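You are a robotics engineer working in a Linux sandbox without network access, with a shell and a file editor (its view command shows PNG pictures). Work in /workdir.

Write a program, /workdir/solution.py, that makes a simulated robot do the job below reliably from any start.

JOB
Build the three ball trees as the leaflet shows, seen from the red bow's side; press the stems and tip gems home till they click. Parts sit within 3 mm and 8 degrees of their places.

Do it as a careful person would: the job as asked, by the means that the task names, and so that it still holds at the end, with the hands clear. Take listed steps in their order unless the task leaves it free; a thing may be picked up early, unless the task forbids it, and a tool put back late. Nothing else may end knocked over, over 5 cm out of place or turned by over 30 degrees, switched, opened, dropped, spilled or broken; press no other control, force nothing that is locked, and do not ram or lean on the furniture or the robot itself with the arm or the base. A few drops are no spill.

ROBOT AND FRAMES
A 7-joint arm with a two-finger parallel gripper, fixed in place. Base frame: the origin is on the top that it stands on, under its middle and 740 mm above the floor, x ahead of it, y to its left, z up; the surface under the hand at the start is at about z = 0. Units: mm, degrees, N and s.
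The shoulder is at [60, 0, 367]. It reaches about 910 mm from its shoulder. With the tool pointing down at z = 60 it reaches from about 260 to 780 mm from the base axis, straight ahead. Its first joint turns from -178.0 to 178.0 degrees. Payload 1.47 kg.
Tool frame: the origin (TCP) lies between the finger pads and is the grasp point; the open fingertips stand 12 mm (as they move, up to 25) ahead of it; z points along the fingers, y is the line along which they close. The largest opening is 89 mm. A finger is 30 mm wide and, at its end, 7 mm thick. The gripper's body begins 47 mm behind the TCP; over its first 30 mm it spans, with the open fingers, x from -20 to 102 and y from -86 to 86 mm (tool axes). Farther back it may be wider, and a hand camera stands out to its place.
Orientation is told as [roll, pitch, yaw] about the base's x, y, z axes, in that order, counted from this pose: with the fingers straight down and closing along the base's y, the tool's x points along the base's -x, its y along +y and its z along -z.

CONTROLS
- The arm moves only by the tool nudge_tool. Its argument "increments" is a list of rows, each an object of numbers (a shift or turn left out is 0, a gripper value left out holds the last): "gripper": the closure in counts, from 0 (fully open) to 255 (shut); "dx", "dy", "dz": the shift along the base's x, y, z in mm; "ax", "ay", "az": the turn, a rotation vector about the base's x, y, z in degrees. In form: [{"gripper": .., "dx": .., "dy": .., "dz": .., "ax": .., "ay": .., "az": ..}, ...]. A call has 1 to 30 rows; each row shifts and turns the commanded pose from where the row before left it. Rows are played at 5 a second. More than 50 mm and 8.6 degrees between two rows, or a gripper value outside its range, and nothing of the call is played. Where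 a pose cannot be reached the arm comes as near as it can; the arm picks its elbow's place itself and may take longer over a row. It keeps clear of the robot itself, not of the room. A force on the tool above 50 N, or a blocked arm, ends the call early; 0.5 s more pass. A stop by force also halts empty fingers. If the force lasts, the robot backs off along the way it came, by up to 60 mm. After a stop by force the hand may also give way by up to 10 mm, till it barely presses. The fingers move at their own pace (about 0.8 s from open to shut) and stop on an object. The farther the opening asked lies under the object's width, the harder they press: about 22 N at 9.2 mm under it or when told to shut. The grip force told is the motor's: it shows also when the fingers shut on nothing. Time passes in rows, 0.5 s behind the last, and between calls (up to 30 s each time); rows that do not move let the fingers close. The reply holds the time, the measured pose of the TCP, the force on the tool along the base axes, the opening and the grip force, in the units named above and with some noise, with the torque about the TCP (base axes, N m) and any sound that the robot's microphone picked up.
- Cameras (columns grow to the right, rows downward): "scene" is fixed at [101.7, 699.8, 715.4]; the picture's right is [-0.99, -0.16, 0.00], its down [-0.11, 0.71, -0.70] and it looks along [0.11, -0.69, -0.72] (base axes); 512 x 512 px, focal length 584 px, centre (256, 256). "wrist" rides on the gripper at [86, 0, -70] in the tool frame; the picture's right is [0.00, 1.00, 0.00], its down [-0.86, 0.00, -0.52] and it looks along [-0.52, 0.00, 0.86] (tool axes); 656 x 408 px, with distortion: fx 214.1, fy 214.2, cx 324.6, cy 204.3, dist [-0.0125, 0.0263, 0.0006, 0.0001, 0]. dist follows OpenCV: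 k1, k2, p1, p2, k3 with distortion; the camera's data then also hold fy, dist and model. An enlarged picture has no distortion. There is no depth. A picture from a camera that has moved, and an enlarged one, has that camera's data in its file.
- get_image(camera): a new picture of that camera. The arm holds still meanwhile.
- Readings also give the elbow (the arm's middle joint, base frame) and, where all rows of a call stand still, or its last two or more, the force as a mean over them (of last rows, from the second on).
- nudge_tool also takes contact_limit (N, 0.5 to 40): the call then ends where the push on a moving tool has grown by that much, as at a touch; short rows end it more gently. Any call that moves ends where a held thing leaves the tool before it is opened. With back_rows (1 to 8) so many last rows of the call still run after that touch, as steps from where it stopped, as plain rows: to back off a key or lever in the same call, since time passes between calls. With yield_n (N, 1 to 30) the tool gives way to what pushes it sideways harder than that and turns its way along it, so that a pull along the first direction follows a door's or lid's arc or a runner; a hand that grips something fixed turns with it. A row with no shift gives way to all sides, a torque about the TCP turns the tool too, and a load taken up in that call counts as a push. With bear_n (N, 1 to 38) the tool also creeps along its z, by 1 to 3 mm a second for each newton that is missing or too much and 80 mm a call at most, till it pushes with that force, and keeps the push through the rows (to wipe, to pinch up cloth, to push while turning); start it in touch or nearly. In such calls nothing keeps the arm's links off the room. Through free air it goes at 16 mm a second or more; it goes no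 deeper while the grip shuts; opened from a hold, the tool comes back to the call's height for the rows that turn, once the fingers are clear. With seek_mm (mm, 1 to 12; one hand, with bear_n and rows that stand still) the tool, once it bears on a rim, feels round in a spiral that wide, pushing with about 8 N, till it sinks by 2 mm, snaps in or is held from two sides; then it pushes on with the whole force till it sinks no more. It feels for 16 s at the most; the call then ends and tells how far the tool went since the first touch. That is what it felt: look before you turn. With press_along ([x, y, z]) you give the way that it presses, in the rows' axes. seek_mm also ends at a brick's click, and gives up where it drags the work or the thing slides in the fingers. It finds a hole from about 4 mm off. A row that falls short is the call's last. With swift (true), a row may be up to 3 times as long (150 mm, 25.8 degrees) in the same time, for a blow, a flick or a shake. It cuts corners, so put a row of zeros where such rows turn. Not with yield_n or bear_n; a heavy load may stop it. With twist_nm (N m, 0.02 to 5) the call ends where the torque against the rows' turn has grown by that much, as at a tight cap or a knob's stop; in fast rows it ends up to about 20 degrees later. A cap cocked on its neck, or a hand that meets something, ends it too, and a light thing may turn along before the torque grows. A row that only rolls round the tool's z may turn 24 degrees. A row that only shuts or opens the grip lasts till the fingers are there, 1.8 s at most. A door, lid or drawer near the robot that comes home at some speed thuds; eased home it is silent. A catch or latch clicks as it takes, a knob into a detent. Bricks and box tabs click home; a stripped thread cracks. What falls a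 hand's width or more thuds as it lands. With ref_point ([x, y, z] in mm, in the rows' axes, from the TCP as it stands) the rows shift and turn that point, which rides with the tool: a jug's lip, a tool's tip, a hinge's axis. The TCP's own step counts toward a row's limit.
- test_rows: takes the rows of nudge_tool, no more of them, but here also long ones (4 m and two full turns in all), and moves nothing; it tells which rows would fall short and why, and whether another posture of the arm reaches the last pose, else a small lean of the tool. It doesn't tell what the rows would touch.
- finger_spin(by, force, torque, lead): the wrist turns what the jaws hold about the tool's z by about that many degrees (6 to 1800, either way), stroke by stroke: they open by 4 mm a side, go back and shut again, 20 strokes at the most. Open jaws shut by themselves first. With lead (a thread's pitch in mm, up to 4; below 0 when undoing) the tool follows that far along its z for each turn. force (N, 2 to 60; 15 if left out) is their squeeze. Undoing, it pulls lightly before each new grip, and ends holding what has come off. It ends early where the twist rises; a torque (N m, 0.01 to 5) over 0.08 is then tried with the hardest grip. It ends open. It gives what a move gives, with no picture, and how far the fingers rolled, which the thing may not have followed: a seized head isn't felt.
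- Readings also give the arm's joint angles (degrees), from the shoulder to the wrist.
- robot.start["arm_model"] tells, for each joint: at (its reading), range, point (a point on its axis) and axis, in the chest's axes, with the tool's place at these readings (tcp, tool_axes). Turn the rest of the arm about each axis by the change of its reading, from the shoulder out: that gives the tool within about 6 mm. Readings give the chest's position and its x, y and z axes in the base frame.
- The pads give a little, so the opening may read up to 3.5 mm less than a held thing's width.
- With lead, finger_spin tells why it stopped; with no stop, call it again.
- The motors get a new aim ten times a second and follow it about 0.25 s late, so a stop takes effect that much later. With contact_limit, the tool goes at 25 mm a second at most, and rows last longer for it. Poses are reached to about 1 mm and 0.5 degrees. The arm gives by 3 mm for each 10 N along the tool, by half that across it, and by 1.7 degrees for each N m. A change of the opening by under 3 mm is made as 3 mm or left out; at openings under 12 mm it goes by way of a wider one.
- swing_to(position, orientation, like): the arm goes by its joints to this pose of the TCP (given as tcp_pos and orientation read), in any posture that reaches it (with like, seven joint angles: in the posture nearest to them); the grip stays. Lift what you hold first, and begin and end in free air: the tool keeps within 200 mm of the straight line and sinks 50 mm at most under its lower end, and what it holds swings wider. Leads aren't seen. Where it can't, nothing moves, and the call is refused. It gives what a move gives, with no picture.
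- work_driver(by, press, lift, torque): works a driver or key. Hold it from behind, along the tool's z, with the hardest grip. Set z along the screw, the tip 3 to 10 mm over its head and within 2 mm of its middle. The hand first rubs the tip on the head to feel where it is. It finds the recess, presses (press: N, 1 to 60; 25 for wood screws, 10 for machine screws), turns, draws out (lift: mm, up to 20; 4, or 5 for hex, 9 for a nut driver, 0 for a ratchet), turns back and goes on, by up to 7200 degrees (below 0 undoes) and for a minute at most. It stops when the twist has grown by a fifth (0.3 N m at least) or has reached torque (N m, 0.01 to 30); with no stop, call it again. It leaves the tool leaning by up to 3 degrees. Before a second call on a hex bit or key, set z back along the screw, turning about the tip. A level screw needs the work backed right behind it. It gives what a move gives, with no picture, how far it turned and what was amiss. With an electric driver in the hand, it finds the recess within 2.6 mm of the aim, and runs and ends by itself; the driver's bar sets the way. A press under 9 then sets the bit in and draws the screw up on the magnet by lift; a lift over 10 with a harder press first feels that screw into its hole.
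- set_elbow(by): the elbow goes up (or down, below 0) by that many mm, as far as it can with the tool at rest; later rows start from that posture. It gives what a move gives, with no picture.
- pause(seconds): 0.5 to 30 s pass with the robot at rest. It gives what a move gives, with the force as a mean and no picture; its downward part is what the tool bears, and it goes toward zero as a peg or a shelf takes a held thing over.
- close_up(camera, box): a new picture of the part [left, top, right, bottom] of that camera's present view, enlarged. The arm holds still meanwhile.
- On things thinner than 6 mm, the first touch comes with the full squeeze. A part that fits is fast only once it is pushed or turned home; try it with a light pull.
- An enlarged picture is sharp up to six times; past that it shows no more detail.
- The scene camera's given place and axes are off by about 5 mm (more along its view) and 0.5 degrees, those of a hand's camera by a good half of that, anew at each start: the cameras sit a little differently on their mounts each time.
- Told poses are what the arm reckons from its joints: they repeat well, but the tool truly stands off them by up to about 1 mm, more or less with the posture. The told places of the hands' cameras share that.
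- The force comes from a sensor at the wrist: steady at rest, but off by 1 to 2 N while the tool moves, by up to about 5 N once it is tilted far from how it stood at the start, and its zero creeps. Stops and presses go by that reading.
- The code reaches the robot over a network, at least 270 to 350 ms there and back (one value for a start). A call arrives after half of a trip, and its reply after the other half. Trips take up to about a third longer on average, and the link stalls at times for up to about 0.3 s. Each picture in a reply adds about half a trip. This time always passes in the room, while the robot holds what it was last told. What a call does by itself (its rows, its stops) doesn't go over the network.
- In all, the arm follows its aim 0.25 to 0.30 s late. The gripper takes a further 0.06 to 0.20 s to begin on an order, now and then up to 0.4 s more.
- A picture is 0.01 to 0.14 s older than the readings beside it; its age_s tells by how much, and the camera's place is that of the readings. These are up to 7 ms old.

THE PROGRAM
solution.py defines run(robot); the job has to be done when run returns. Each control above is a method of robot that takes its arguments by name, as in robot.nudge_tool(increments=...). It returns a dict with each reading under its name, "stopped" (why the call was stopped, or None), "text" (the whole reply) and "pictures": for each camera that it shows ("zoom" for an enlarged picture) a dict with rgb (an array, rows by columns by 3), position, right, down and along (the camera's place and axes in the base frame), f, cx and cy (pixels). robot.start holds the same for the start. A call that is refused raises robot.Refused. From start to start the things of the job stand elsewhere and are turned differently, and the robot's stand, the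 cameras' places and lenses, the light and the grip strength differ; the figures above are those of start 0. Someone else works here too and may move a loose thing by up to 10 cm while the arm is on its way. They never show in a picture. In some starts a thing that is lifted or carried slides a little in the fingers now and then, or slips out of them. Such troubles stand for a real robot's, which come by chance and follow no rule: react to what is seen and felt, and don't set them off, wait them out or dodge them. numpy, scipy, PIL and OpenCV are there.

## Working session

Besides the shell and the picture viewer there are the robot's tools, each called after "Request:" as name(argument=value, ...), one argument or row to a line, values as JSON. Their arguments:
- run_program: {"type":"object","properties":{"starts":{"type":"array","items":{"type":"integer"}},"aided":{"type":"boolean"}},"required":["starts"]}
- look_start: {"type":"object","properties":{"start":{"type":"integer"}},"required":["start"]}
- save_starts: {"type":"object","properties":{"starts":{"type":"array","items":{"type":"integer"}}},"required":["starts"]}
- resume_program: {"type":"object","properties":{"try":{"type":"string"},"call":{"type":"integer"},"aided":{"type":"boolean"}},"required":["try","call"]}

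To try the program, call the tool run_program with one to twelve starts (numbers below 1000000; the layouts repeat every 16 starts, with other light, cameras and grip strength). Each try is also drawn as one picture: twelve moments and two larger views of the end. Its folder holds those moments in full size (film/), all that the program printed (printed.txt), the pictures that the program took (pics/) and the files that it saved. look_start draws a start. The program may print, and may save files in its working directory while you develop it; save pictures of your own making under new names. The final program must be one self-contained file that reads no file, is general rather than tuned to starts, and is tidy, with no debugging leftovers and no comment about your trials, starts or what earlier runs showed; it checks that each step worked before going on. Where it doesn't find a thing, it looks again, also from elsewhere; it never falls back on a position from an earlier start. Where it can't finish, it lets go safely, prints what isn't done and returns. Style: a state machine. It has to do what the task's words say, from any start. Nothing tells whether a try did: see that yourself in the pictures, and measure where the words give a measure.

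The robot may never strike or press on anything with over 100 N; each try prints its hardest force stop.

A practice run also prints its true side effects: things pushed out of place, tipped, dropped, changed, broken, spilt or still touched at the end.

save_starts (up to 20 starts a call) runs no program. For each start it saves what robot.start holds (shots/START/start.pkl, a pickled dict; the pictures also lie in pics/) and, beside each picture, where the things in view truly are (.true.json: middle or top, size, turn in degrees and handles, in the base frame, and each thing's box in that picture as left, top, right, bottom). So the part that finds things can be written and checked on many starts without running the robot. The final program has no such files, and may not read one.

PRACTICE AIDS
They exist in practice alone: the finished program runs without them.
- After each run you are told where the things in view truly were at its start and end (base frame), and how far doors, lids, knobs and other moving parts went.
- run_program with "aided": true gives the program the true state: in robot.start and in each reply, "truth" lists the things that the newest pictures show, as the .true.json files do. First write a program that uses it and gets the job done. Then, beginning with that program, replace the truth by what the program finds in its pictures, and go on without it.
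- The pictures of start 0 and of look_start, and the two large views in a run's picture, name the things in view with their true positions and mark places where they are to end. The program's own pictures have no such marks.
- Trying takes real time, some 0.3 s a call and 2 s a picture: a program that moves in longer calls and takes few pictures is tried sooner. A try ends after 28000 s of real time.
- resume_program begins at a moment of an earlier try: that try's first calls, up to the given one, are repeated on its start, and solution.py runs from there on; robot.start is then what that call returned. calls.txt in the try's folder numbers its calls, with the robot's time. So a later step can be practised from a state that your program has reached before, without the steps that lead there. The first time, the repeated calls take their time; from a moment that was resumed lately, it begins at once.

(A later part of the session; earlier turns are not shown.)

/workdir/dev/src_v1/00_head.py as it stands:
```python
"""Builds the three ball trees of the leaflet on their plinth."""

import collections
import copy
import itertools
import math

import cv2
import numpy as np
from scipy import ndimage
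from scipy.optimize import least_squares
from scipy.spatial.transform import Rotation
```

```bash
cd /workdir; cat src/00_head.py src/10_geom.py src/20_robot.py src/30_arm.py
```

```text
"""Builds the three ball trees of the leaflet on their plinth."""

import collections
import copy
import functools
import heapq
import itertools
import math

import cv2
import numpy as np
from scipy import ndimage
from scipy.optimize import least_squares
from scipy.spatial.transform import Rotation

# --------------------------------------------------------------------------
# Geometry
# --------------------------------------------------------------------------

UP = np.array([0.0, 0.0, 1.0])
FLIP = np.diag([1.0, -1.0, -1.0])
TOOL_DOWN = np.diag([-1.0, 1.0, -1.0])


def vec(*values):
    return np.array(values, float)


def unit(v):
    return v / np.maximum(np.linalg.norm(v, axis=-1, keepdims=True), 1e-9)


def turn(rotation_vector):
    """The rotation matrix of a rotation vector in degrees."""
    return Rotation.from_rotvec(rotation_vector, degrees=True).as_matrix()


def turn_vector(matrix):
    return Rotation.from_matrix(matrix).as_rotvec(degrees=True)


def about_z(angle):
    return turn([0, 0, angle])


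def heading(v):
    return math.degrees(math.atan2(v[1], v[0]))


def angle_between(a, b):
    return np.degrees(np.arccos(np.clip((unit(a) * unit(b)).sum(axis=-1), -1, 1)))


def turn_onto(a, b):
    """The shortest rotation that takes direction a to direction b."""
    axis = np.cross(a, b)
    if np.linalg.norm(axis) < 1e-6:
        axis = np.cross(a, vec(0.6, 0.48, 0.64))
    return turn(unit(axis) * angle_between(a, b))


def roll_pitch_yaw(R):
    yaw = heading(R[:, 0])
    rest = about_z(-yaw) @ R
    return [heading((rest[1, 1], -rest[1, 2])), heading((rest[0, 0], -rest[2, 0])), yaw]


def circle(radius, z, count):
    a = np.arange(count) * 2 * math.pi / count
    return np.c_[radius * np.cos(a), radius * np.sin(a), np.full(count, z)]


def tool_axes(bearing, lean=0.0):
    """Fingers down, the camera's side toward `bearing`; `lean` raises that side."""
    return about_z(bearing + 180) @ TOOL_DOWN @ turn([0, lean, 0])


class Pose:
    """A place p with axes R (as columns)."""

    def __init__(self, p, R=None):
        self.p = np.array(p, float)
        self.R = np.eye(3) if R is None else np.array(R, float)

    def __matmul__(self, other):
        return Pose(self.at(other.p), self.R @ other.R)

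    @property
    def axis(self):
        return self.R[:, 2]

    def at(self, points):
        return np.asarray(points, float) @ self.R.T + self.p

    def local(self, points):
        return (np.asarray(points, float) - self.p) @ self.R

    def inverse(self):
        return Pose(-self.p @ self.R, self.R.T)

    def shifted(self, by):
        return Pose(self.p + by, self.R)

    def raised(self, by):
        return self.shifted(UP * by)

    def toward(self, other, share):
        swing = turn(turn_vector(other.R @ self.R.T) * share)
        return Pose(self.p + (other.p - self.p) * share, swing @ self.R)

    def spun(self, angle):
        return Pose(self.p, self.R @ about_z(angle))

    def gap(self, other):
        """Distance and angle to another pose."""
        return (np.linalg.norm(other.p - self.p),
                np.linalg.norm(turn_vector(other.R @ self.R.T)))


class Block:
    """An obstacle: a box with half sizes `half`, grown all round by `radius`."""

    def __init__(self, pose, half=(0, 0, 0), radius=0.0):
        self.pose, self.half, self.radius = pose, np.array(half, float), radius

    def distance(self, points):
        over = np.abs(self.pose.local(points)) - self.half
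        outside = np.linalg.norm(np.maximum(over, 0), axis=-1)
        return outside + np.minimum(over.max(axis=-1), 0) - self.radius

    def hides(self, eye, points):
        start = self.pose.local(eye)
        rays = self.pose.local(points) - start + 1e-9
        if not self.half.any():
            share = np.clip(-(rays @ start) / (rays ** 2).sum(axis=-1), 0, 1)
            return np.linalg.norm(start + share[..., None] * rays, axis=-1) < self.radius
        ends = [(side * (self.half + self.radius) - start) / rays for side in (1, -1)]
        enter, leave = np.minimum(*ends).max(axis=-1), np.maximum(*ends).min(axis=-1)
        return (enter < leave) & (enter < 1) & (leave > 0)


def box_in(pose, low, high, radius=0.0):
    low, high = np.array(low, float), np.array(high, float)
    return Block(pose @ Pose((low + high) / 2), (high - low) / 2, radius)


def clearance(spheres, blocks):
    """The least gap between spheres (..., n, 4) and any of the blocks."""
    gaps = [(b.distance(spheres[..., :3]) - spheres[..., 3]).min(axis=-1) for b in blocks]
    return np.min(gaps + [np.full(spheres.shape[:-2], 1000.0)], axis=0)


def near(blocks, points, reach):
    return [b for b in blocks if b.distance(np.asarray(points)).min() < reach]


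def placed(spheres, pose):
    return np.c_[pose.at(spheres[:, :3]), spheres[:, 3]]


# --------------------------------------------------------------------------
# The robot's body
# --------------------------------------------------------------------------

WIDEST = 88.8
PALM = 47.0
TABLE = box_in(Pose([0, 0, 0]), (-3000, -3000, -100), (3000, 3000, 0))
STAND = [box_in(Pose([0, 0, 0]), (-135, -140, 62), (143, 220, 101)),
         box_in(Pose([0, 0, 0]), (-40, -10, 0), (40, 90, 62), 70),
         box_in(Pose([-93, 172, 0]), (0, 0, 100), (0, 0, 1200), 40)]
COLUMN = box_in(Pose([60, 0, 0]), (0, 0, 100), (0, 0, 367), 65)


def finger_reach(opening):
    """How far the fingertips stand ahead of the TCP at this opening."""
    return 25 - 0.88 * (55 - math.sqrt(55 ** 2 - (opening / 2 - 7) ** 2))


def finger_spheres(opening):
    tip, inner = finger_reach(opening), opening / 2
    one = [(x, inner + 3.5, tip - back, 3.5)
           for x in (-12, -4, 4, 12) for back in (3, 11, 19, 28, 37)]
    one += [(x, inner + y, tip, 0) for x in (-15, 15) for y in (0, 7)]
    one += [(x, inner + 8, tip - back, 5.5) for x in (-4, 4) for back in (15, 25, 35)]
    one += [(0, inner + 13, tip - 46, 12), (0, 42 + 0.36 * opening, -42 - 0.25 * opening, 12),
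            (0, 27 + 0.45 * opening, -32 - 0.15 * opening, 11)]
    one = np.array(one)
    return np.vstack([one, one * (1, -1, 1, 1)])


def finger_blocks(tool, opening):
    """The fingers as they stand in a camera's way."""
    tip, inner = finger_reach(opening), opening / 2
    sizes = [(30, 7, 42, 0), (22, 14, 70, 8)]
    return [Block(tool @ Pose([0, side * (inner + y / 2), tip - back - z / 2]),
                  (x / 2, y / 2, z / 2), 0.6) for x, y, z, back in sizes for side in (1, -1)]


def hand_spheres(opening):
    """The gripper and its camera, as spheres in the tool frame."""
    body = [(x, y, -58, 12) for x in (-13, 13) for y in (-41, -20, 0, 20, 41)]
    body += [(0, y, z, 34) for y in (-20, 20) for z in (-85, -120)]
    body += [(97, 0, -81, 22), (75, 0, -100, 10), (55, 0, -115, 10)]
    body += [(-48, y, z, 17) for y in (-12, 12) for z in (-92, -115, -138)]
    return np.vstack([finger_spheres(opening), body])


class Chain:
    """The arm's kinematics, for many postures at a time."""

    LIMB_RADII = np.array([62, 62, 58, 52, 52, 55, 50, 50, 45.0])

    def __init__(self, start):
        model = start['arm_model']
        self.at = np.array(model['at'])
        self.low, self.high = np.array(model['range']).T
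        self.points = np.array(model['point'] + [model['tcp']]) + start['chest position']
        self.axes = unit(np.array(model['axis']))
        self.tool = Rotation.from_matrix(np.array(model['tool_axes']).T).as_matrix()
        self.shoulder = self.points[0]

    def forward(self, q):
        """Joint points with the TCP last (n, 8, 3), joint axes, and the tool's axes."""
        R = np.broadcast_to(np.eye(3), (len(q), 3, 3))
        points, axes = [np.broadcast_to(self.points[0], (len(q), 3))], []
        for i, axis in enumerate(self.axes):
            axes.append(R @ axis)
            R = R @ turn(np.outer(q[:, i] - self.at[i], axis))
            points.append(points[-1] + R @ (self.points[i + 1] - self.points[i]))
        return np.stack(points, 1), np.stack(axes, 1), R @ self.tool

    def spheres(self, q, hand):
        """The arm's limbs and the given hand spheres in these postures."""
        points, axes, R = self.forward(q)
        shoulder, elbow, wrist, flange, tcp = (points[:, i] for i in (0, 3, 5, 6, 7))
        forearm, along = axes[:, 4], R[:, :, 2]
        limbs = np.stack([(shoulder + elbow) / 2, elbow, wrist - 260 * forearm,
                          wrist - 170 * forearm, wrist - 80 * forearm, wrist,
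                          flange - 100 * along, flange - 50 * along, flange], 1)
        centres = np.concatenate([limbs, hand[:, :3] @ R.transpose(0, 2, 1) + tcp[:, None]], 1)
        radii = np.broadcast_to(np.r_[self.LIMB_RADII, hand[:, 3]], centres.shape[:2])
        return np.concatenate([centres, radii[..., None]], 2)

    def room(self, q):
        """Degrees left to the nearest end of a joint."""
        return np.minimum(q - self.low, self.high - q).min(axis=-1)

    def awkwardness(self, q):
        """Small for an elbow-up posture far from the joints' ends."""
        room = np.minimum(q - self.low, self.high - q)
        tight = (np.maximum(0, 1 - room / 30) ** 2).sum(axis=-1)
        return (3 * tight + (q[..., 2] / 70) ** 2 + (q[..., 4] / 130) ** 2
                + (q[..., 6] / 300) ** 2)

    def solve(self, poses, q, rounds=8, relax=False):
        """Postures near q that reach the poses, and which of them got there."""
        p, R = np.array([x.p for x in poses]), np.array([x.R for x in poses])
        q = np.array(q, float)
        for k in range(rounds + 1):
            points, axes, tool = self.forward(q)
            spin = Rotation.from_matrix(R @ tool.transpose(0, 2, 1)).as_rotvec()
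            miss = np.c_[(p - points[:, 7]) / 300, spin]
            if k == rounds:
                return q, np.abs(miss).max(axis=1) < 0.003
            J = np.concatenate([np.cross(axes, points[:, 7:] - points[:, :7]) / 300, axes], 2)
            Jt = J.transpose(0, 2, 1)
            inverse = J @ np.linalg.inv(Jt @ J + 0.002 * np.eye(6))
            step = np.degrees(inverse @ miss[..., None])[..., 0]
            if relax and k < rounds - 5:
                nudged = q[:, None] + 0.1 * np.eye(7)
                slope = (self.awkwardness(nudged) - self.awkwardness(q)[:, None]) / 0.1
                wish = np.clip(-500 * slope, -10, 10)[..., None]
                step += (wish - inverse @ (Jt @ wish))[..., 0]
            step /= np.maximum(1, np.abs(step).max(axis=1, keepdims=True) / 25)
            q = np.clip(q + step, self.low + 1, self.high - 1)

    def postures(self, poses, flipped=True):
        """Postures from several first guesses: (index of the pose, posture) pairs."""
        if not poses:
            return np.zeros(0, int), np.zeros((0, 7))
        wrists = [(0, 60), (70, 60), (-70, 60), (150, 10), (-150, 10)][:5 if flipped else 3]
        goals = [x for x in poses for _ in wrists]
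        q = np.array([[heading(x.p - self.shoulder), 10, 0, 120, *wrist, 0]
                      for x in poses for wrist in wrists], float)
        left = self.forward(q)[2].transpose(0, 2, 1) @ np.array([x.R for x in goals])
        q[:, 6] = np.degrees(np.arctan2(left[:, 1, 0] - left[:, 0, 1],
                                        left[:, 0, 0] + left[:, 1, 1]))
        q, reached = self.solve(goals, q, 28, relax=True)
        reached &= (self.room(q) > 4) & (q[:, 3] > 32)
        return np.repeat(np.arange(len(poses)), len(wrists))[reached], q[reached]

    def follow(self, q, start, end):
        """The postures along a straight move, or None where it leaves the reach."""
        distance, angle = start.gap(end)
        steps = 1 + int(max(distance / 25, angle / 8))
        path = [q]
        for k in range(1, steps + 1):
            moved, reached = self.solve([start.toward(end, k / steps)], [path[-1]], 4)
            if not reached[0] or self.room(moved[0]) < 3 or moved[0, 3] < 30 \
                    or np.abs(moved[0] - path[-1]).max() > 20:
                return None
            path.append(moved[0])


# --------------------------------------------------------------------------
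# Moving
# --------------------------------------------------------------------------

CRUISE = 200.0
EMPTY = 4.0


class Setback(Exception):
    """A step did not go as planned; the state machine decides what follows."""


class Arm:
    """Moves the arm and keeps its latest readings."""

    def __init__(self, robot):
        self.robot = robot
        self.chain = Chain(robot.start)
        self.load = np.zeros((0, 4))
        self.clicked = self.popped = False
        self.read(robot.start)
        self.aim = self.pose

    def read(self, reply):
        axes = Rotation.from_euler('xyz', reply['orientation'], degrees=True).as_matrix()
        self.pose = Pose(reply['tcp_pos'], axes @ TOOL_DOWN)
        self.q = np.array(reply['joint angles'])
        self.opening = reply['opening']
        self.force = np.array(reply['force'])
        self.stopped = reply['stopped']
        heard = str(reply.get('heard'))
        self.popped |= 'pop' in heard
        self.clicked = 'pop' not in heard and (self.clicked or 'snap' in heard or 'click' in heard)

    def hand(self):
        return np.vstack([hand_spheres(self.opening), self.load])

    def grip(self, opening):
        counts = round(255 * (1 - min(opening, WIDEST) / WIDEST))
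        self.read(self.robot.nudge_tool(increments=[{'gripper': counts}]))

    def nudge(self, steps, **options):
        rows = [dict(zip(('dx', 'dy', 'dz', 'ax', 'ay', 'az'), step.tolist())) for step in steps]
        self.read(self.robot.nudge_tool(increments=rows, **options))
        if len(self.load) and self.opening < EMPTY:
            raise Setback('the part has left the fingers')

    def command(self, goal, step=40.0, **options):
        """Sends the aim straight to the goal; False if the move was stopped."""
        start = self.aim
        distance, angle = start.gap(goal)
        count = 1 + int(max(distance / step, angle / 7))
        if count > 30:
            return (self.command(start.toward(goal, 0.5), step, **options)
                    and self.command(goal, step, **options))
        change = np.r_[goal.p - start.p, turn_vector(goal.R @ start.R.T)] / count
        self.nudge([change] * count, **options)
        self.aim = goal
        if self.stopped and distance > 0.1:
            share = (self.pose.p - start.p) @ (goal.p - start.p) / distance ** 2
            self.aim = start.toward(goal, share)
        return not self.stopped

    def glide(self, goal, step=40.0, **options):
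        """Moves straight through free air."""
        for _ in range(2):
            if not self.command(goal, step, **options):
                raise Setback(f'a move was stopped: {self.stopped}')
            off, askew = goal.gap(self.pose)
            if off < 2 and askew < 1.2:
                return
            self.aim = self.pose
        if off > 5 or askew > 3:
            raise Setback('a move fell short')

    def creep(self, goal):
        """Moves straight through air that ought to be free, ready to stop at a touch."""
        self.glide(goal, contact_limit=8)

    def feel(self, goal, step=5.0):
        """Moves slowly toward something; True if it was touched on the way."""
        return not self.command(goal, step, contact_limit=5)

    def rub(self, radius, sink=1.2):
        """Circles lightly on what the load has touched, so that it slips off an edge."""
        ring = circle(radius, -sink, 6)
        self.nudge(np.diff(np.vstack([UP * 0, ring, ring[0], UP * -sink]), axis=0))
        self.aim = self.aim.raised(-sink)

    def cruise_pose(self, pose, hand):
        """The pose, raised until the hand is above everything on the table."""
        spheres = placed(hand, pose)
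        return pose.raised(max(0, CRUISE + 8 - (spheres[:, 2] - spheres[:, 3]).min()))

    def pose_of(self, q):
        points, _, R = self.chain.forward(q[None])
        return Pose(points[0, 7], R[0])

    def free(self, path, hand, blocks, margin):
        """Whether postures keep clear of the blocks and of the robot's own column."""
        spheres = self.chain.spheres(path, hand)
        return (clearance(spheres, blocks + STAND).min() > margin
                and clearance(spheres[:, 5:], [COLUMN]).min() > 5)

    def can_swing(self, q_from, q_to, blocks, margin):
        count = 2 + int(np.abs(q_to - q_from).max() / 5)
        path = np.linspace(q_from, q_to, count)
        hand = self.hand()
        spheres = self.chain.spheres(path, hand)
        if (spheres[:, 9:, 2] - spheres[:, 9:, 3]).min() < CRUISE - 12 \
                or (spheres[:, :9, 2] - spheres[:, :9, 3]).min() < CRUISE - 40:
            return False
        first, last = clearance(spheres[[0, -1]], blocks + STAND) - 3
        return self.free(path, hand, blocks, min(margin, first, max(last, 1)))

    def stopovers(self, goal):
        """Postures that may serve on the way to a goal posture."""
        postures, facings = [], []
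        for q in (self.q, goal):
            pose = self.pose_of(q)
            out = (pose.p - self.chain.shoulder) * (1, 1, 0)
            facings.append(heading(out))
            for shift in (UP * 70, UP * 150, UP * 70 - unit(out) * 90, UP * 70 + unit(out) * 90):
                path = self.chain.follow(q, pose, pose.shifted(shift))
                postures += [] if path is None else [path[-1]]
        for share in (0, 0.33, 0.67, 1):
            between = self.q + (goal - self.q) * share
            facing = facings[0] + (facings[1] - facings[0]) * share
            postures += [vec(facing, -20, 0, 122, 0, 78, between[6]),
                         vec(facing, -42, 0, 148, 0, 74, between[6]),
                         vec(facing, -20, 0, 112, *between[4:]),
                         vec(facing, -45, 0, 125, *between[4:]),
                         between * (1, 0, 1, 0, 1, 1, 1) + (0, 0, 0, 115, 0, 0, 0)]
        return postures

    def route(self, goal, blocks):
        """The postures to swing through to a goal posture, or None."""
        if self.can_swing(self.q, goal, blocks, 20):
            return [goal]
        nodes = [self.q, goal] + self.stopovers(goal)
        for margin in (20, 6):
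            ways, done = [(0.0, 0.0, [0])], set()
            while ways:
                _, cost, way = heapq.heappop(ways)
                here = nodes[way[-1]]
                if way[-1] in done or (len(way) > 1 and not self.can_swing(
                        nodes[way[-2]], here, blocks, margin)):
                    continue
                if way[-1] == 1:
                    return [nodes[k] for k in way[1:]]
                done.add(way[-1])
                for k, q in enumerate(nodes):
                    so_far = cost + 40 + np.abs(q - here).max()
                    heapq.heappush(ways, (so_far + np.abs(goal - q).max(), so_far, way + [k]))
        return None

    def swing(self, q, splits=3):
        pose = self.pose_of(q)
        try:
            self.read(self.robot.swing_to(position=pose.p.tolist(), like=q.tolist(),
                                          orientation=roll_pitch_yaw(pose.R @ TOOL_DOWN)))
        except self.robot.Refused:
            return splits > 0 and self.swing((self.q + q) / 2, splits - 1) \
                and self.swing(q, splits - 1)
        arrived = not self.stopped and pose.gap(self.pose)[0] < 3
        self.aim = pose if arrived else self.pose
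        if self.stopped:
            raise Setback(f'a swing was stopped: {self.stopped}')
        return arrived

    def rise(self):
        """Goes straight up to the cruising height."""
        goal = self.cruise_pose(self.aim, self.hand())
        if goal.p[2] > self.aim.p[2] + 5:
            self.glide(goal)

    def travel(self, q, blocks):
        """Swings to a posture at cruising height; False if there is no way."""
        self.rise()
        way = self.route(q, blocks)
        return way is not None and all(self.swing(posture) for posture in way)

    def effort(self, q):
        """A cost for going to postures."""
        far = np.abs(q - self.q) * vec(1, 1, 1, 1, 0.7, 0.7, 0.4)
        return self.chain.awkwardness(q) + far.max(axis=-1) / 100
```

```bash
cd /workdir; cat -n src/40_view.py src/50_shapes.py | cut -c4-
```

```text
  1	# --------------------------------------------------------------------------
  2	# Pictures
  3	# --------------------------------------------------------------------------
  4	
  5	def camera_pose(picture):
  6	    axes = np.array([picture['right'], picture['down'], picture['along']]).T
  7	    return Pose(picture['position'], Rotation.from_matrix(axes).as_matrix())
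  8	
  9	
 10	def sample(image, uv):
 11	    """Bilinear samples of an image at pixels of shape (rows, columns, 2)."""
 12	    return cv2.remap(image, np.ascontiguousarray(uv, np.float32), None, cv2.INTER_LINEAR,
 13	                     borderMode=cv2.BORDER_REPLICATE)
 14	
 15	
 16	class Camera:
 17	    """The hand camera, with the correction of its told place on the gripper."""
 18	
 19	    def __init__(self, arm):
 20	        self.arm = arm
 21	        first = arm.robot.start['pictures']['wrist']
 22	        self.told_mount = arm.pose.inverse() @ camera_pose(first)
 23	        self.correction = Pose([0, 0, 0])
 24	        self.f, self.centre = first['f'], vec(first['cx'], first['cy'])
 25	        self.k1, self.k2 = first['dist'][:2]
 26	        self.size = np.array(first['rgb'].shape[1::-1], float)
 27	
 28	    @property
 29	    def mount(self):
 30	        return self.told_mount @ self.correction
 31	
 32	    def pixels(self, tool, points):
 33	        """Where points fall in the unenlarged picture."""
 34	        local = (tool @ self.mount).local(points)
 35	        flat = np.clip(local[..., :2] / np.maximum(local[..., 2:], 1), -2, 2)
 36	        r2 = (flat ** 2).sum(axis=-1, keepdims=True)
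 37	        return self.centre + self.f * flat * (1 + self.k1 * r2 + self.k2 * r2 ** 2)
 38	
 39	    def take(self, low, high):
 40	        """An enlarged picture of the box between two pixels."""
 41	        half = np.maximum((high - low) / 2, self.size / 12)
 42	        half = np.minimum(self.size * (half / self.size).max(), self.size / 2)
 43	        middle = np.clip((low + high) / 2, half, self.size - half)
 44	        box = np.r_[middle - half, middle + half].round().astype(int).tolist()
 45	        picture = self.arm.robot.close_up(camera='wrist', box=box)['pictures']['zoom']
 46	        return View(picture, self, finger_blocks(self.arm.pose, self.arm.opening))
 47	
 48	    def frame(self, points, margin):
 49	        """An enlarged picture of the points and of `margin` mm around them."""
 50	        around = np.vstack([np.eye(3), -np.eye(3)]) * margin
 51	        uv = self.pixels(self.arm.pose, np.reshape(points, (-1, 1, 3)) + around).reshape(-1, 2)
 52	        return self.take(uv.min(axis=0), uv.max(axis=0))
 53	
 54	
 55	class Image:
 56	    """A picture's colours on a log scale, on which an edge is as strong in light as in shade."""
 57	
 58	    def __init__(self, rgb):
 59	        self.log = np.log(np.asarray(rgb, np.float32) + 14)
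 60	
 61	    @functools.lru_cache(maxsize=12)
 62	    def blurred(self, sigma):
 63	        return cv2.GaussianBlur(self.log, (0, 0), sigma)
 64	
 65	
 66	class View:
 67	    """One picture, with the blocks that stand in its way."""
 68	
 69	    def __init__(self, picture, camera, blockers):
 70	        self.camera, self.blockers = camera, blockers
 71	        self.told = camera_pose(picture)
 72	        self.f, self.centre = picture['f'], vec(picture['cx'], picture['cy'])
 73	        self.image = Image(picture['rgb'])
 74	        self.size = np.array(self.image.log.shape[1::-1])
 75	
 76	    @property
 77	    def eye(self):
 78	        return self.told @ self.camera.correction
 79	
 80	    def project(self, points):
 81	        local = self.eye.local(points)
 82	        return self.centre + self.f * local[..., :2] / np.maximum(local[..., 2:], 1)
 83	
 84	    def inside(self, uv, margin=0):
 85	        return ((uv >= margin) & (uv <= self.size - 1 - margin)).all(axis=-1)
 86	
 87	    def scale(self, point):
 88	        """Pixels to a millimetre at a point."""
 89	        return self.f / max(self.eye.local(point)[2], 1)
 90	
 91	    def hidden(self, points):
 92	        eye = self.eye.p
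 93	        return np.any([block.hides(eye, points) for block in self.blockers]
 94	                      + [np.zeros(points.shape[:-1], bool)], axis=0)
 95	
 96	    def behind(self, blocks):
 97	        """The same picture, with more blocks in its way."""
 98	        other = copy.copy(self)
 99	        other.blockers = self.blockers + blocks
100	        return other
101	
102	    def toward(self, point, radius, blocks):
103	        """The same picture, minding those blocks that may hide a thing at the point."""
104	        return self.behind(near(blocks, np.linspace(point, self.eye.p, 30), radius + 5))
105	
106	    def flattened(self, frame, half, step):
107	        """The picture as it lies on the frame's xy plane."""
108	        x, y = (np.arange(-h, h + step / 2, step) for h in half)
109	        grid = np.stack(np.meshgrid(x, y, [0.0]), -1)[:, :, 0]
110	        return sample(self.image.log, self.project(frame.at(grid)))
111	
112	    def blurred(self, sigma):
113	        return self.image.blurred(round(sigma * 2) / 2)
114	
115	
116	# --------------------------------------------------------------------------
117	# Shapes, as the edges that a camera sees of them
118	# --------------------------------------------------------------------------
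119	
120	FLOOR = 43.0
121	HOLES = np.array([(-82.0, 0, 0), (0, 0, 0), (82.0, 0, 0)])
122	CORNERS = np.array([(x, y, 0.0) for x in (-120, 120) for y in (-40, 40)])
123	
124	
125	class Edges:
126	    """Short edge pieces, each with the normals of the two faces that meet in it.
127	
128	    A sharp piece shows when either face is turned to the eye, a smooth one
129	    only on the outline.
130	    """
131	
132	    def __init__(self, rows):
133	        self.rows = rows = np.array(rows, float)
134	        self.point, self.tangent = rows[:, :3], rows[:, 3:6]
135	        self.faces, self.sharp = rows[:, 6:12].reshape(-1, 2, 3), rows[:, 12] > 0
136	
137	    def showing(self, eye):
138	        """For eyes (..., 3) in the shape's frame: the pieces seen, and those on the outline."""
139	        facing = np.einsum('...ni,nfi->...nf', eye[..., None, :] - self.point, self.faces) > 0
140	        outline = facing[..., 0] != facing[..., 1]
141	        return outline | (self.sharp & facing[..., 0]), outline
142	
143	    def between(self, low, high):
144	        """The pieces between two heights."""
145	        return Edges(self.rows[(self.point[:, 2] > low) & (self.point[:, 2] < high)])
146	
147	    def seen(self, eye):
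148	        shown, _ = self.showing(eye)
149	        return self.point[shown], self.tangent[shown]
150	
151	
152	class BallEdges(Edges):
153	    """The rims of a drilled ball, and the outline of its sphere."""
154	
155	    def __init__(self, rows, radius, half_height):
156	        super().__init__(rows)
157	        self.radius, self.half_height = radius, half_height
158	
159	    def outline(self, eye):
160	        away = np.linalg.norm(eye)
161	        around = turn_onto(UP, eye / away)
162	        ring = circle(1.0, 0.0, 90) @ around.T
163	        points = (eye * (self.radius / away) ** 2
164	                  + ring * self.radius * math.sqrt(1 - (self.radius / away) ** 2))
165	        return points, np.cross(eye / away, ring) * self.radius * 2 * math.pi / 90
166	
167	    def seen(self, eye):
168	        points, tangents = self.outline(eye)
169	        round_part = np.abs(points[:, 2]) < self.half_height
170	        rims = super().seen(eye)
171	        return np.vstack([points[round_part], rims[0]]), np.vstack([tangents[round_part], rims[1]])
172	
173	
174	def line(a, b, face, other, sharp=True, spacing=1.6):
175	    """Rows for Edges along a straight edge."""
176	    a, b = np.array(a, float), np.array(b, float)
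177	    count = max(1, round(np.linalg.norm(b - a) / spacing))
178	    return [[*(a + (b - a) * (k + 0.5) / count), *((b - a) / count), *face, *other, sharp]
179	            for k in range(count)]
180	
181	
182	def rim(radius, z, face, count=32):
183	    """Rows for the mouth of a hole in a flat face."""
184	    ring = circle(radius, z, count)
185	    return [[*p, *(np.cross(UP, p) * 2 * math.pi / count), *face, *face, True] for p in ring]
186	
187	
188	def lathe(profile, sharp_rings=(), facets=0, spacing=1.6):
189	    """Rows for a turned body from its (radius, z) profile, bottom to top."""
190	    count = facets or 48
191	    rings = [circle(r, z, count) for r, z in profile]
192	    bands = [unit(np.cross(np.roll(a, -1, 0) - a, b - a)) for a, b in zip(rings, rings[1:])]
193	    faces = [np.tile(-UP, (count, 1))] + bands + [np.tile(UP, (count, 1))]
194	    rows = []
195	    for k, ring in enumerate(rings):
196	        for i in range(count):
197	            rows += line(ring[i - 1], ring[i], faces[k][i - 1], faces[k + 1][i - 1],
198	                         bool(facets) or k in sharp_rings)
199	            if k and np.linalg.norm(ring[i] - rings[k - 1][i]) > 2.5:
200	                rows += line(rings[k - 1][i], ring[i], faces[k][i - 1], faces[k][i],
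201	                             bool(facets), spacing)
202	    return rows
203	
204	
205	def box_edges(low, high, z, spacing=4.0):
206	    """Rows for the top edges of a box."""
207	    corners = [(low[0], low[1], z), (high[0], low[1], z), (high[0], high[1], z), (low[0], high[1], z)]
208	    return [row for a, b in zip(corners, corners[1:] + corners[:1])
209	            for row in line(a, b, UP, UP, True, spacing)]
210	
211	
212	def ring_edges(radius, height, bore, bevel):
213	    h = height / 2
214	    profile = [(radius - bevel, -h), (radius, bevel - h), (radius, h - bevel), (radius - bevel, h)]
215	    return Edges(lathe(profile, (1, 2)) + rim(bore, h - bevel, UP) + rim(bore, bevel - h, -UP))
216	
217	
218	def ball_edges(radius, height, bore, bevel):
219	    h = height / 2
220	    return BallEdges(rim(bore, h - bevel, UP) + rim(bore, bevel - h, -UP), radius, h)
221	
222	
223	def gem_edges(foot=7.8, low=-8.0, high=2.0, girdle=12.5, table=4.1, socket=4.7):
224	    profile = [(foot, -13), (girdle, low), (girdle, high), (table, 13)]
225	    return Edges(lathe(profile, facets=10) + rim(socket, -13, -UP, 16))
226	
227	
228	def stem_edges(length, bevel=1.0, tip=10.0, tip_radius=4.0, tip_bevel=1.2, shoulder=1.0):
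229	    h = length / 2
230	    shaft = [(6 - bevel, -h), (6, bevel - h), (6, h - tip - shoulder), (6 - shoulder, h - tip)]
231	    peg = [(tip_radius, h - tip), (tip_radius, h - tip_bevel), (tip_radius - tip_bevel, h)]
232	    return Edges(lathe(shaft, spacing=3) + lathe(peg, (2,))[48:])
233	
234	
235	def leaflet_edges(slope=62):
236	    face, up = vec(0, -math.sin(math.radians(slope)), math.cos(math.radians(slope))), \
237	        vec(0, math.cos(math.radians(slope)), math.sin(math.radians(slope)))
238	    left, right = vec(-210, 0, 1), vec(210, 0, 1)
239	    return Edges([row for a, b in ((left, right), (left, left + up * 150), (right, right + up * 150))
240	                  for row in line(a, b, face, face, True, 6)])
241	
242	
243	PLINTH = Edges(box_edges((-124.7, -39.6), (124.7, 39.6), 2.5) + box_edges((-119.5, -34.5), (119.5, 34.5), 2))
244	BOARD = Edges(box_edges((-100, -135), (100, 135), 8, 6))
245	LEAFLET = leaflet_edges()
246	
247	
248	# --------------------------------------------------------------------------
249	# Fitting a shape to pictures
250	# --------------------------------------------------------------------------
251	
252	def project_edges(view, shape, pose):
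253	    """The shape's visible pieces: points, pixels, pixel normals and lengths in mm."""
254	    points, tangents = shape.seen(pose.local(view.eye.p))
255	    points, tangents = pose.at(points), tangents @ pose.R.T
256	    uv = view.project(points)
257	    along = view.project(points + tangents / 2) - view.project(points - tangents / 2)
258	    keep = view.inside(uv, 4) & ~view.hidden(points)
259	    lengths = np.linalg.norm(along, axis=1) / view.scale(pose.p)
260	    return points[keep], uv[keep], unit(along[keep])[:, ::-1] * (1, -1), lengths[keep]
261	
262	
263	def match_edges(view, shape, pose, reach):
264	    """Looks `reach` mm to both sides of each piece for an edge in the picture.
265	
266	    Gives the points, their pixel normals, where along these the edge lies,
267	    how clear it is (0 to 1), and the pieces' lengths.
268	    """
269	    points, uv, normals, lengths = project_edges(view, shape, pose)
270	    if not len(points):
271	        return points, normals, lengths, lengths, lengths
272	    span = max(1.5, reach * view.scale(pose.p))
273	    sigma = np.clip(span / 6, 1, 3)
274	    offsets = np.arange(-span - sigma, span + sigma + 0.01, sigma / 2)
275	    across = uv[:, None] + normals[:, None] * offsets[:, None]
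276	    sideways = normals[:, None, ::-1] * (2 * sigma, -2 * sigma)
277	    image = view.blurred(sigma)
278	    profile = sum(sample(image, across + k * sideways) for k in (-1, 0, 1)) / 3
279	    slope = np.linalg.norm(profile[:, 2:] - profile[:, :-2], axis=2)
280	    before, here, after = slope[:, :-2], slope[:, 1:-1], slope[:, 2:]
281	    offsets = offsets[2:-2]
282	    peaks = (here >= before) & (here > after)
283	    worth = peaks * np.sqrt(here) * np.exp(-(offsets / span) ** 2)
284	    best = worth.argmax(axis=1)
285	    before, here, after, worth = (a[np.arange(len(best)), best] for a in (before, here, after, worth))
286	    fine = np.clip((before - after) / np.minimum(before - 2 * here + after, -1e-9), -1, 1)
287	    clear = (worth > 0) * here ** 2 / (here ** 2 + 0.04 ** 2)
288	    return points, normals, (uv * normals).sum(axis=1) + offsets[best] + fine * sigma / 4, \
289	        clear, lengths
290	
291	
292	def misses(view, points, normals, found):
293	    """How many mm the points lie off the edges found for them."""
294	    depth = view.eye.local(points)[:, 2]
295	    return ((view.project(points) * normals).sum(axis=1) - found) * depth / view.f
296	
297	
298	def agreement(shape, pose, views, tolerance=0.35):
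299	    """For each view, the share of the shape's edges that the picture bears out."""
300	    shares = []
301	    for view in views:
302	        points, normals, found, clear, lengths = match_edges(view, shape, pose, 2 * tolerance)
303	        slack = max(tolerance, 0.7 / view.scale(pose.p))
304	        near = np.exp(-(misses(view, points, normals, found) / slack) ** 2 / 2)
305	        shares.append((near * clear * lengths).sum() / max(lengths.sum(), 15))
306	    return np.array(shares)
307	
308	
309	def fit(shape, pose, views, reaches=(3, 2, 1.2, 0.7, 0.5), spread=(30,) * 6, axes=None):
310	    """Moves the pose until the shape's edges lie on those in the pictures.
311	
312	    `spread` tells how far the first guess may be off: three shifts in mm and
313	    three turns in degrees, along the given axes or else those of the base.
314	    """
315	    axes = np.eye(3) if axes is None else axes
316	    guess, stiffness = pose, np.diag(1 / np.array(spread, float) ** 2)
317	    for reach in reaches:
318	        matches = [(view, *match_edges(view, shape, pose, reach)) for view in views]
319	        matches = [(view, pose.local(points), *rest) for view, points, *rest in matches]
320	        for _ in range(3):
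321	            drift = np.r_[(pose.p - guess.p) @ axes, turn_vector(pose.R @ guess.R.T) @ axes]
322	            H, g = stiffness.copy(), stiffness @ drift
323	            for view, local, normals, found, clear, lengths in matches:
324	                points = pose.at(local)
325	                miss = misses(view, points, normals, found)
326	                ray = view.eye.local(points)
327	                slant = (normals * ray[:, :2]).sum(axis=1) / ray[:, 2]
328	                push = np.c_[normals, -slant] @ view.eye.R.T
329	                J = np.c_[push @ axes, np.radians(np.cross(points - pose.p, push)) @ axes]
330	                weight = clear * lengths / (1 + (3 * miss / reach) ** 2) ** 1.5 / (0.2 + reach / 2)
331	                H += J.T @ (J * weight[:, None])
332	                g += J.T @ (weight * miss)
333	            step = -np.linalg.solve(H, g)
334	            pose = Pose(pose.p + axes @ step[:3], turn(axes @ step[3:]) @ pose.R)
335	    return pose
336	
337	
338	def best_fit(shape, guesses, views, reaches=(2, 1.2, 0.7, 0.5), **priors):
339	    """The best of the fits from several guesses, and how well it is borne out."""
340	    poses = [fit(shape, guess, views, reaches, **priors) for guess in guesses]
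341	    shares = [agreement(shape, pose, views).mean() for pose in poses]
342	    return poses[np.argmax(shares)], max(shares)
343	
344	
345	def find_hole(view, guess, reach):
346	    """The pixel of the middle of a plinth hole near the guess, or None."""
347	    step = 0.5
348	    away = np.hypot(*np.mgrid[-10:10.1:step, -10:10.1:step])
349	    inner, outer = away < 5.5, (away > 7) & (away < 10)
350	    pattern = np.float32(outer / outer.sum() - inner / inner.sum())
351	    flat = view.flattened(guess, (reach + 10, reach + 10), step).mean(axis=2)
352	    dark = cv2.matchTemplate(flat, pattern, cv2.TM_CCORR)
353	    row, column = np.unravel_index(dark.argmax(), dark.shape)
354	    hole = guess @ Pose([column * step - reach, row * step - reach, 0])
355	    rays, radii = circle(1, 0, 48), np.arange(4, 9, 0.1)
356	    for _ in range(2):
357	        light = np.exp(sample(view.image.log, view.project(hole.at(rays[:, None] * radii[:, None]))))
358	        rise = ndimage.gaussian_filter1d(light.mean(axis=2), 2.5, axis=1, order=1)
359	        rise = np.maximum(rise - 0.5 * rise.max(axis=1, keepdims=True), 0) + 1e-9
360	        found = rise @ radii / rise.sum(axis=1)
361	        ring = least_squares(lambda x: rays[:, :2] @ x[:2] + x[2] - found, [0, 0, 6.3],
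362	                             loss='cauchy', f_scale=0.15)
363	        hole = hole @ Pose([*ring.x[:2], 0])
364	    mouth = hole.at(circle(7, 0, 8))
365	    plain = view.inside(view.project(mouth), 2).all() and not view.hidden(mouth).any()
366	    round_hole = np.percentile(np.abs(ring.fun), 75) < 0.25 and abs(ring.x[2] - 6.3) < 0.6
367	    return view.project(hole.p) if plain and round_hole and dark.max() > 0.25 else None
368	
369	
370	def hole_sights(plinth, views):
371	    """Each hole of the plinth in each picture that shows it: (view, hole, pixel)."""
372	    seen = [(view, hole, find_hole(view, plinth @ Pose(hole), 14))
373	            for view in views for hole in HOLES]
374	    return [sight for sight in seen if sight[2] is not None]
375	
376	
377	def calibrate(camera, plinth, seen):
378	    """Corrects the camera's place from sights of the plinth's holes; gives the plinth or None."""
379	    spread = vec(3, 3, 6, 0.4, 0.4, 0.4, 30, 30, 0.6, 10)
380	
381	    def residuals(x):
382	        camera.correction = Pose(x[:3], turn(x[3:6]))
383	        at = plinth @ Pose(x[6:9], about_z(x[9]))
384	        return np.concatenate([0.2 * x / spread] + [
385	            (view.project(at.at(hole)) - uv) / view.scale(at.p) for view, hole, uv in seen])
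386	
387	    best = least_squares(residuals, np.zeros(10), loss='soft_l1', f_scale=0.3, x_scale=spread)
388	    if (np.abs(residuals(best.x)[10:]) < 0.6).sum() < max(18, 1.7 * len(seen)):
389	        residuals(np.zeros(10))
390	        return None
391	    return plinth @ Pose(best.x[6:9], about_z(best.x[9]))
392	
393	
```

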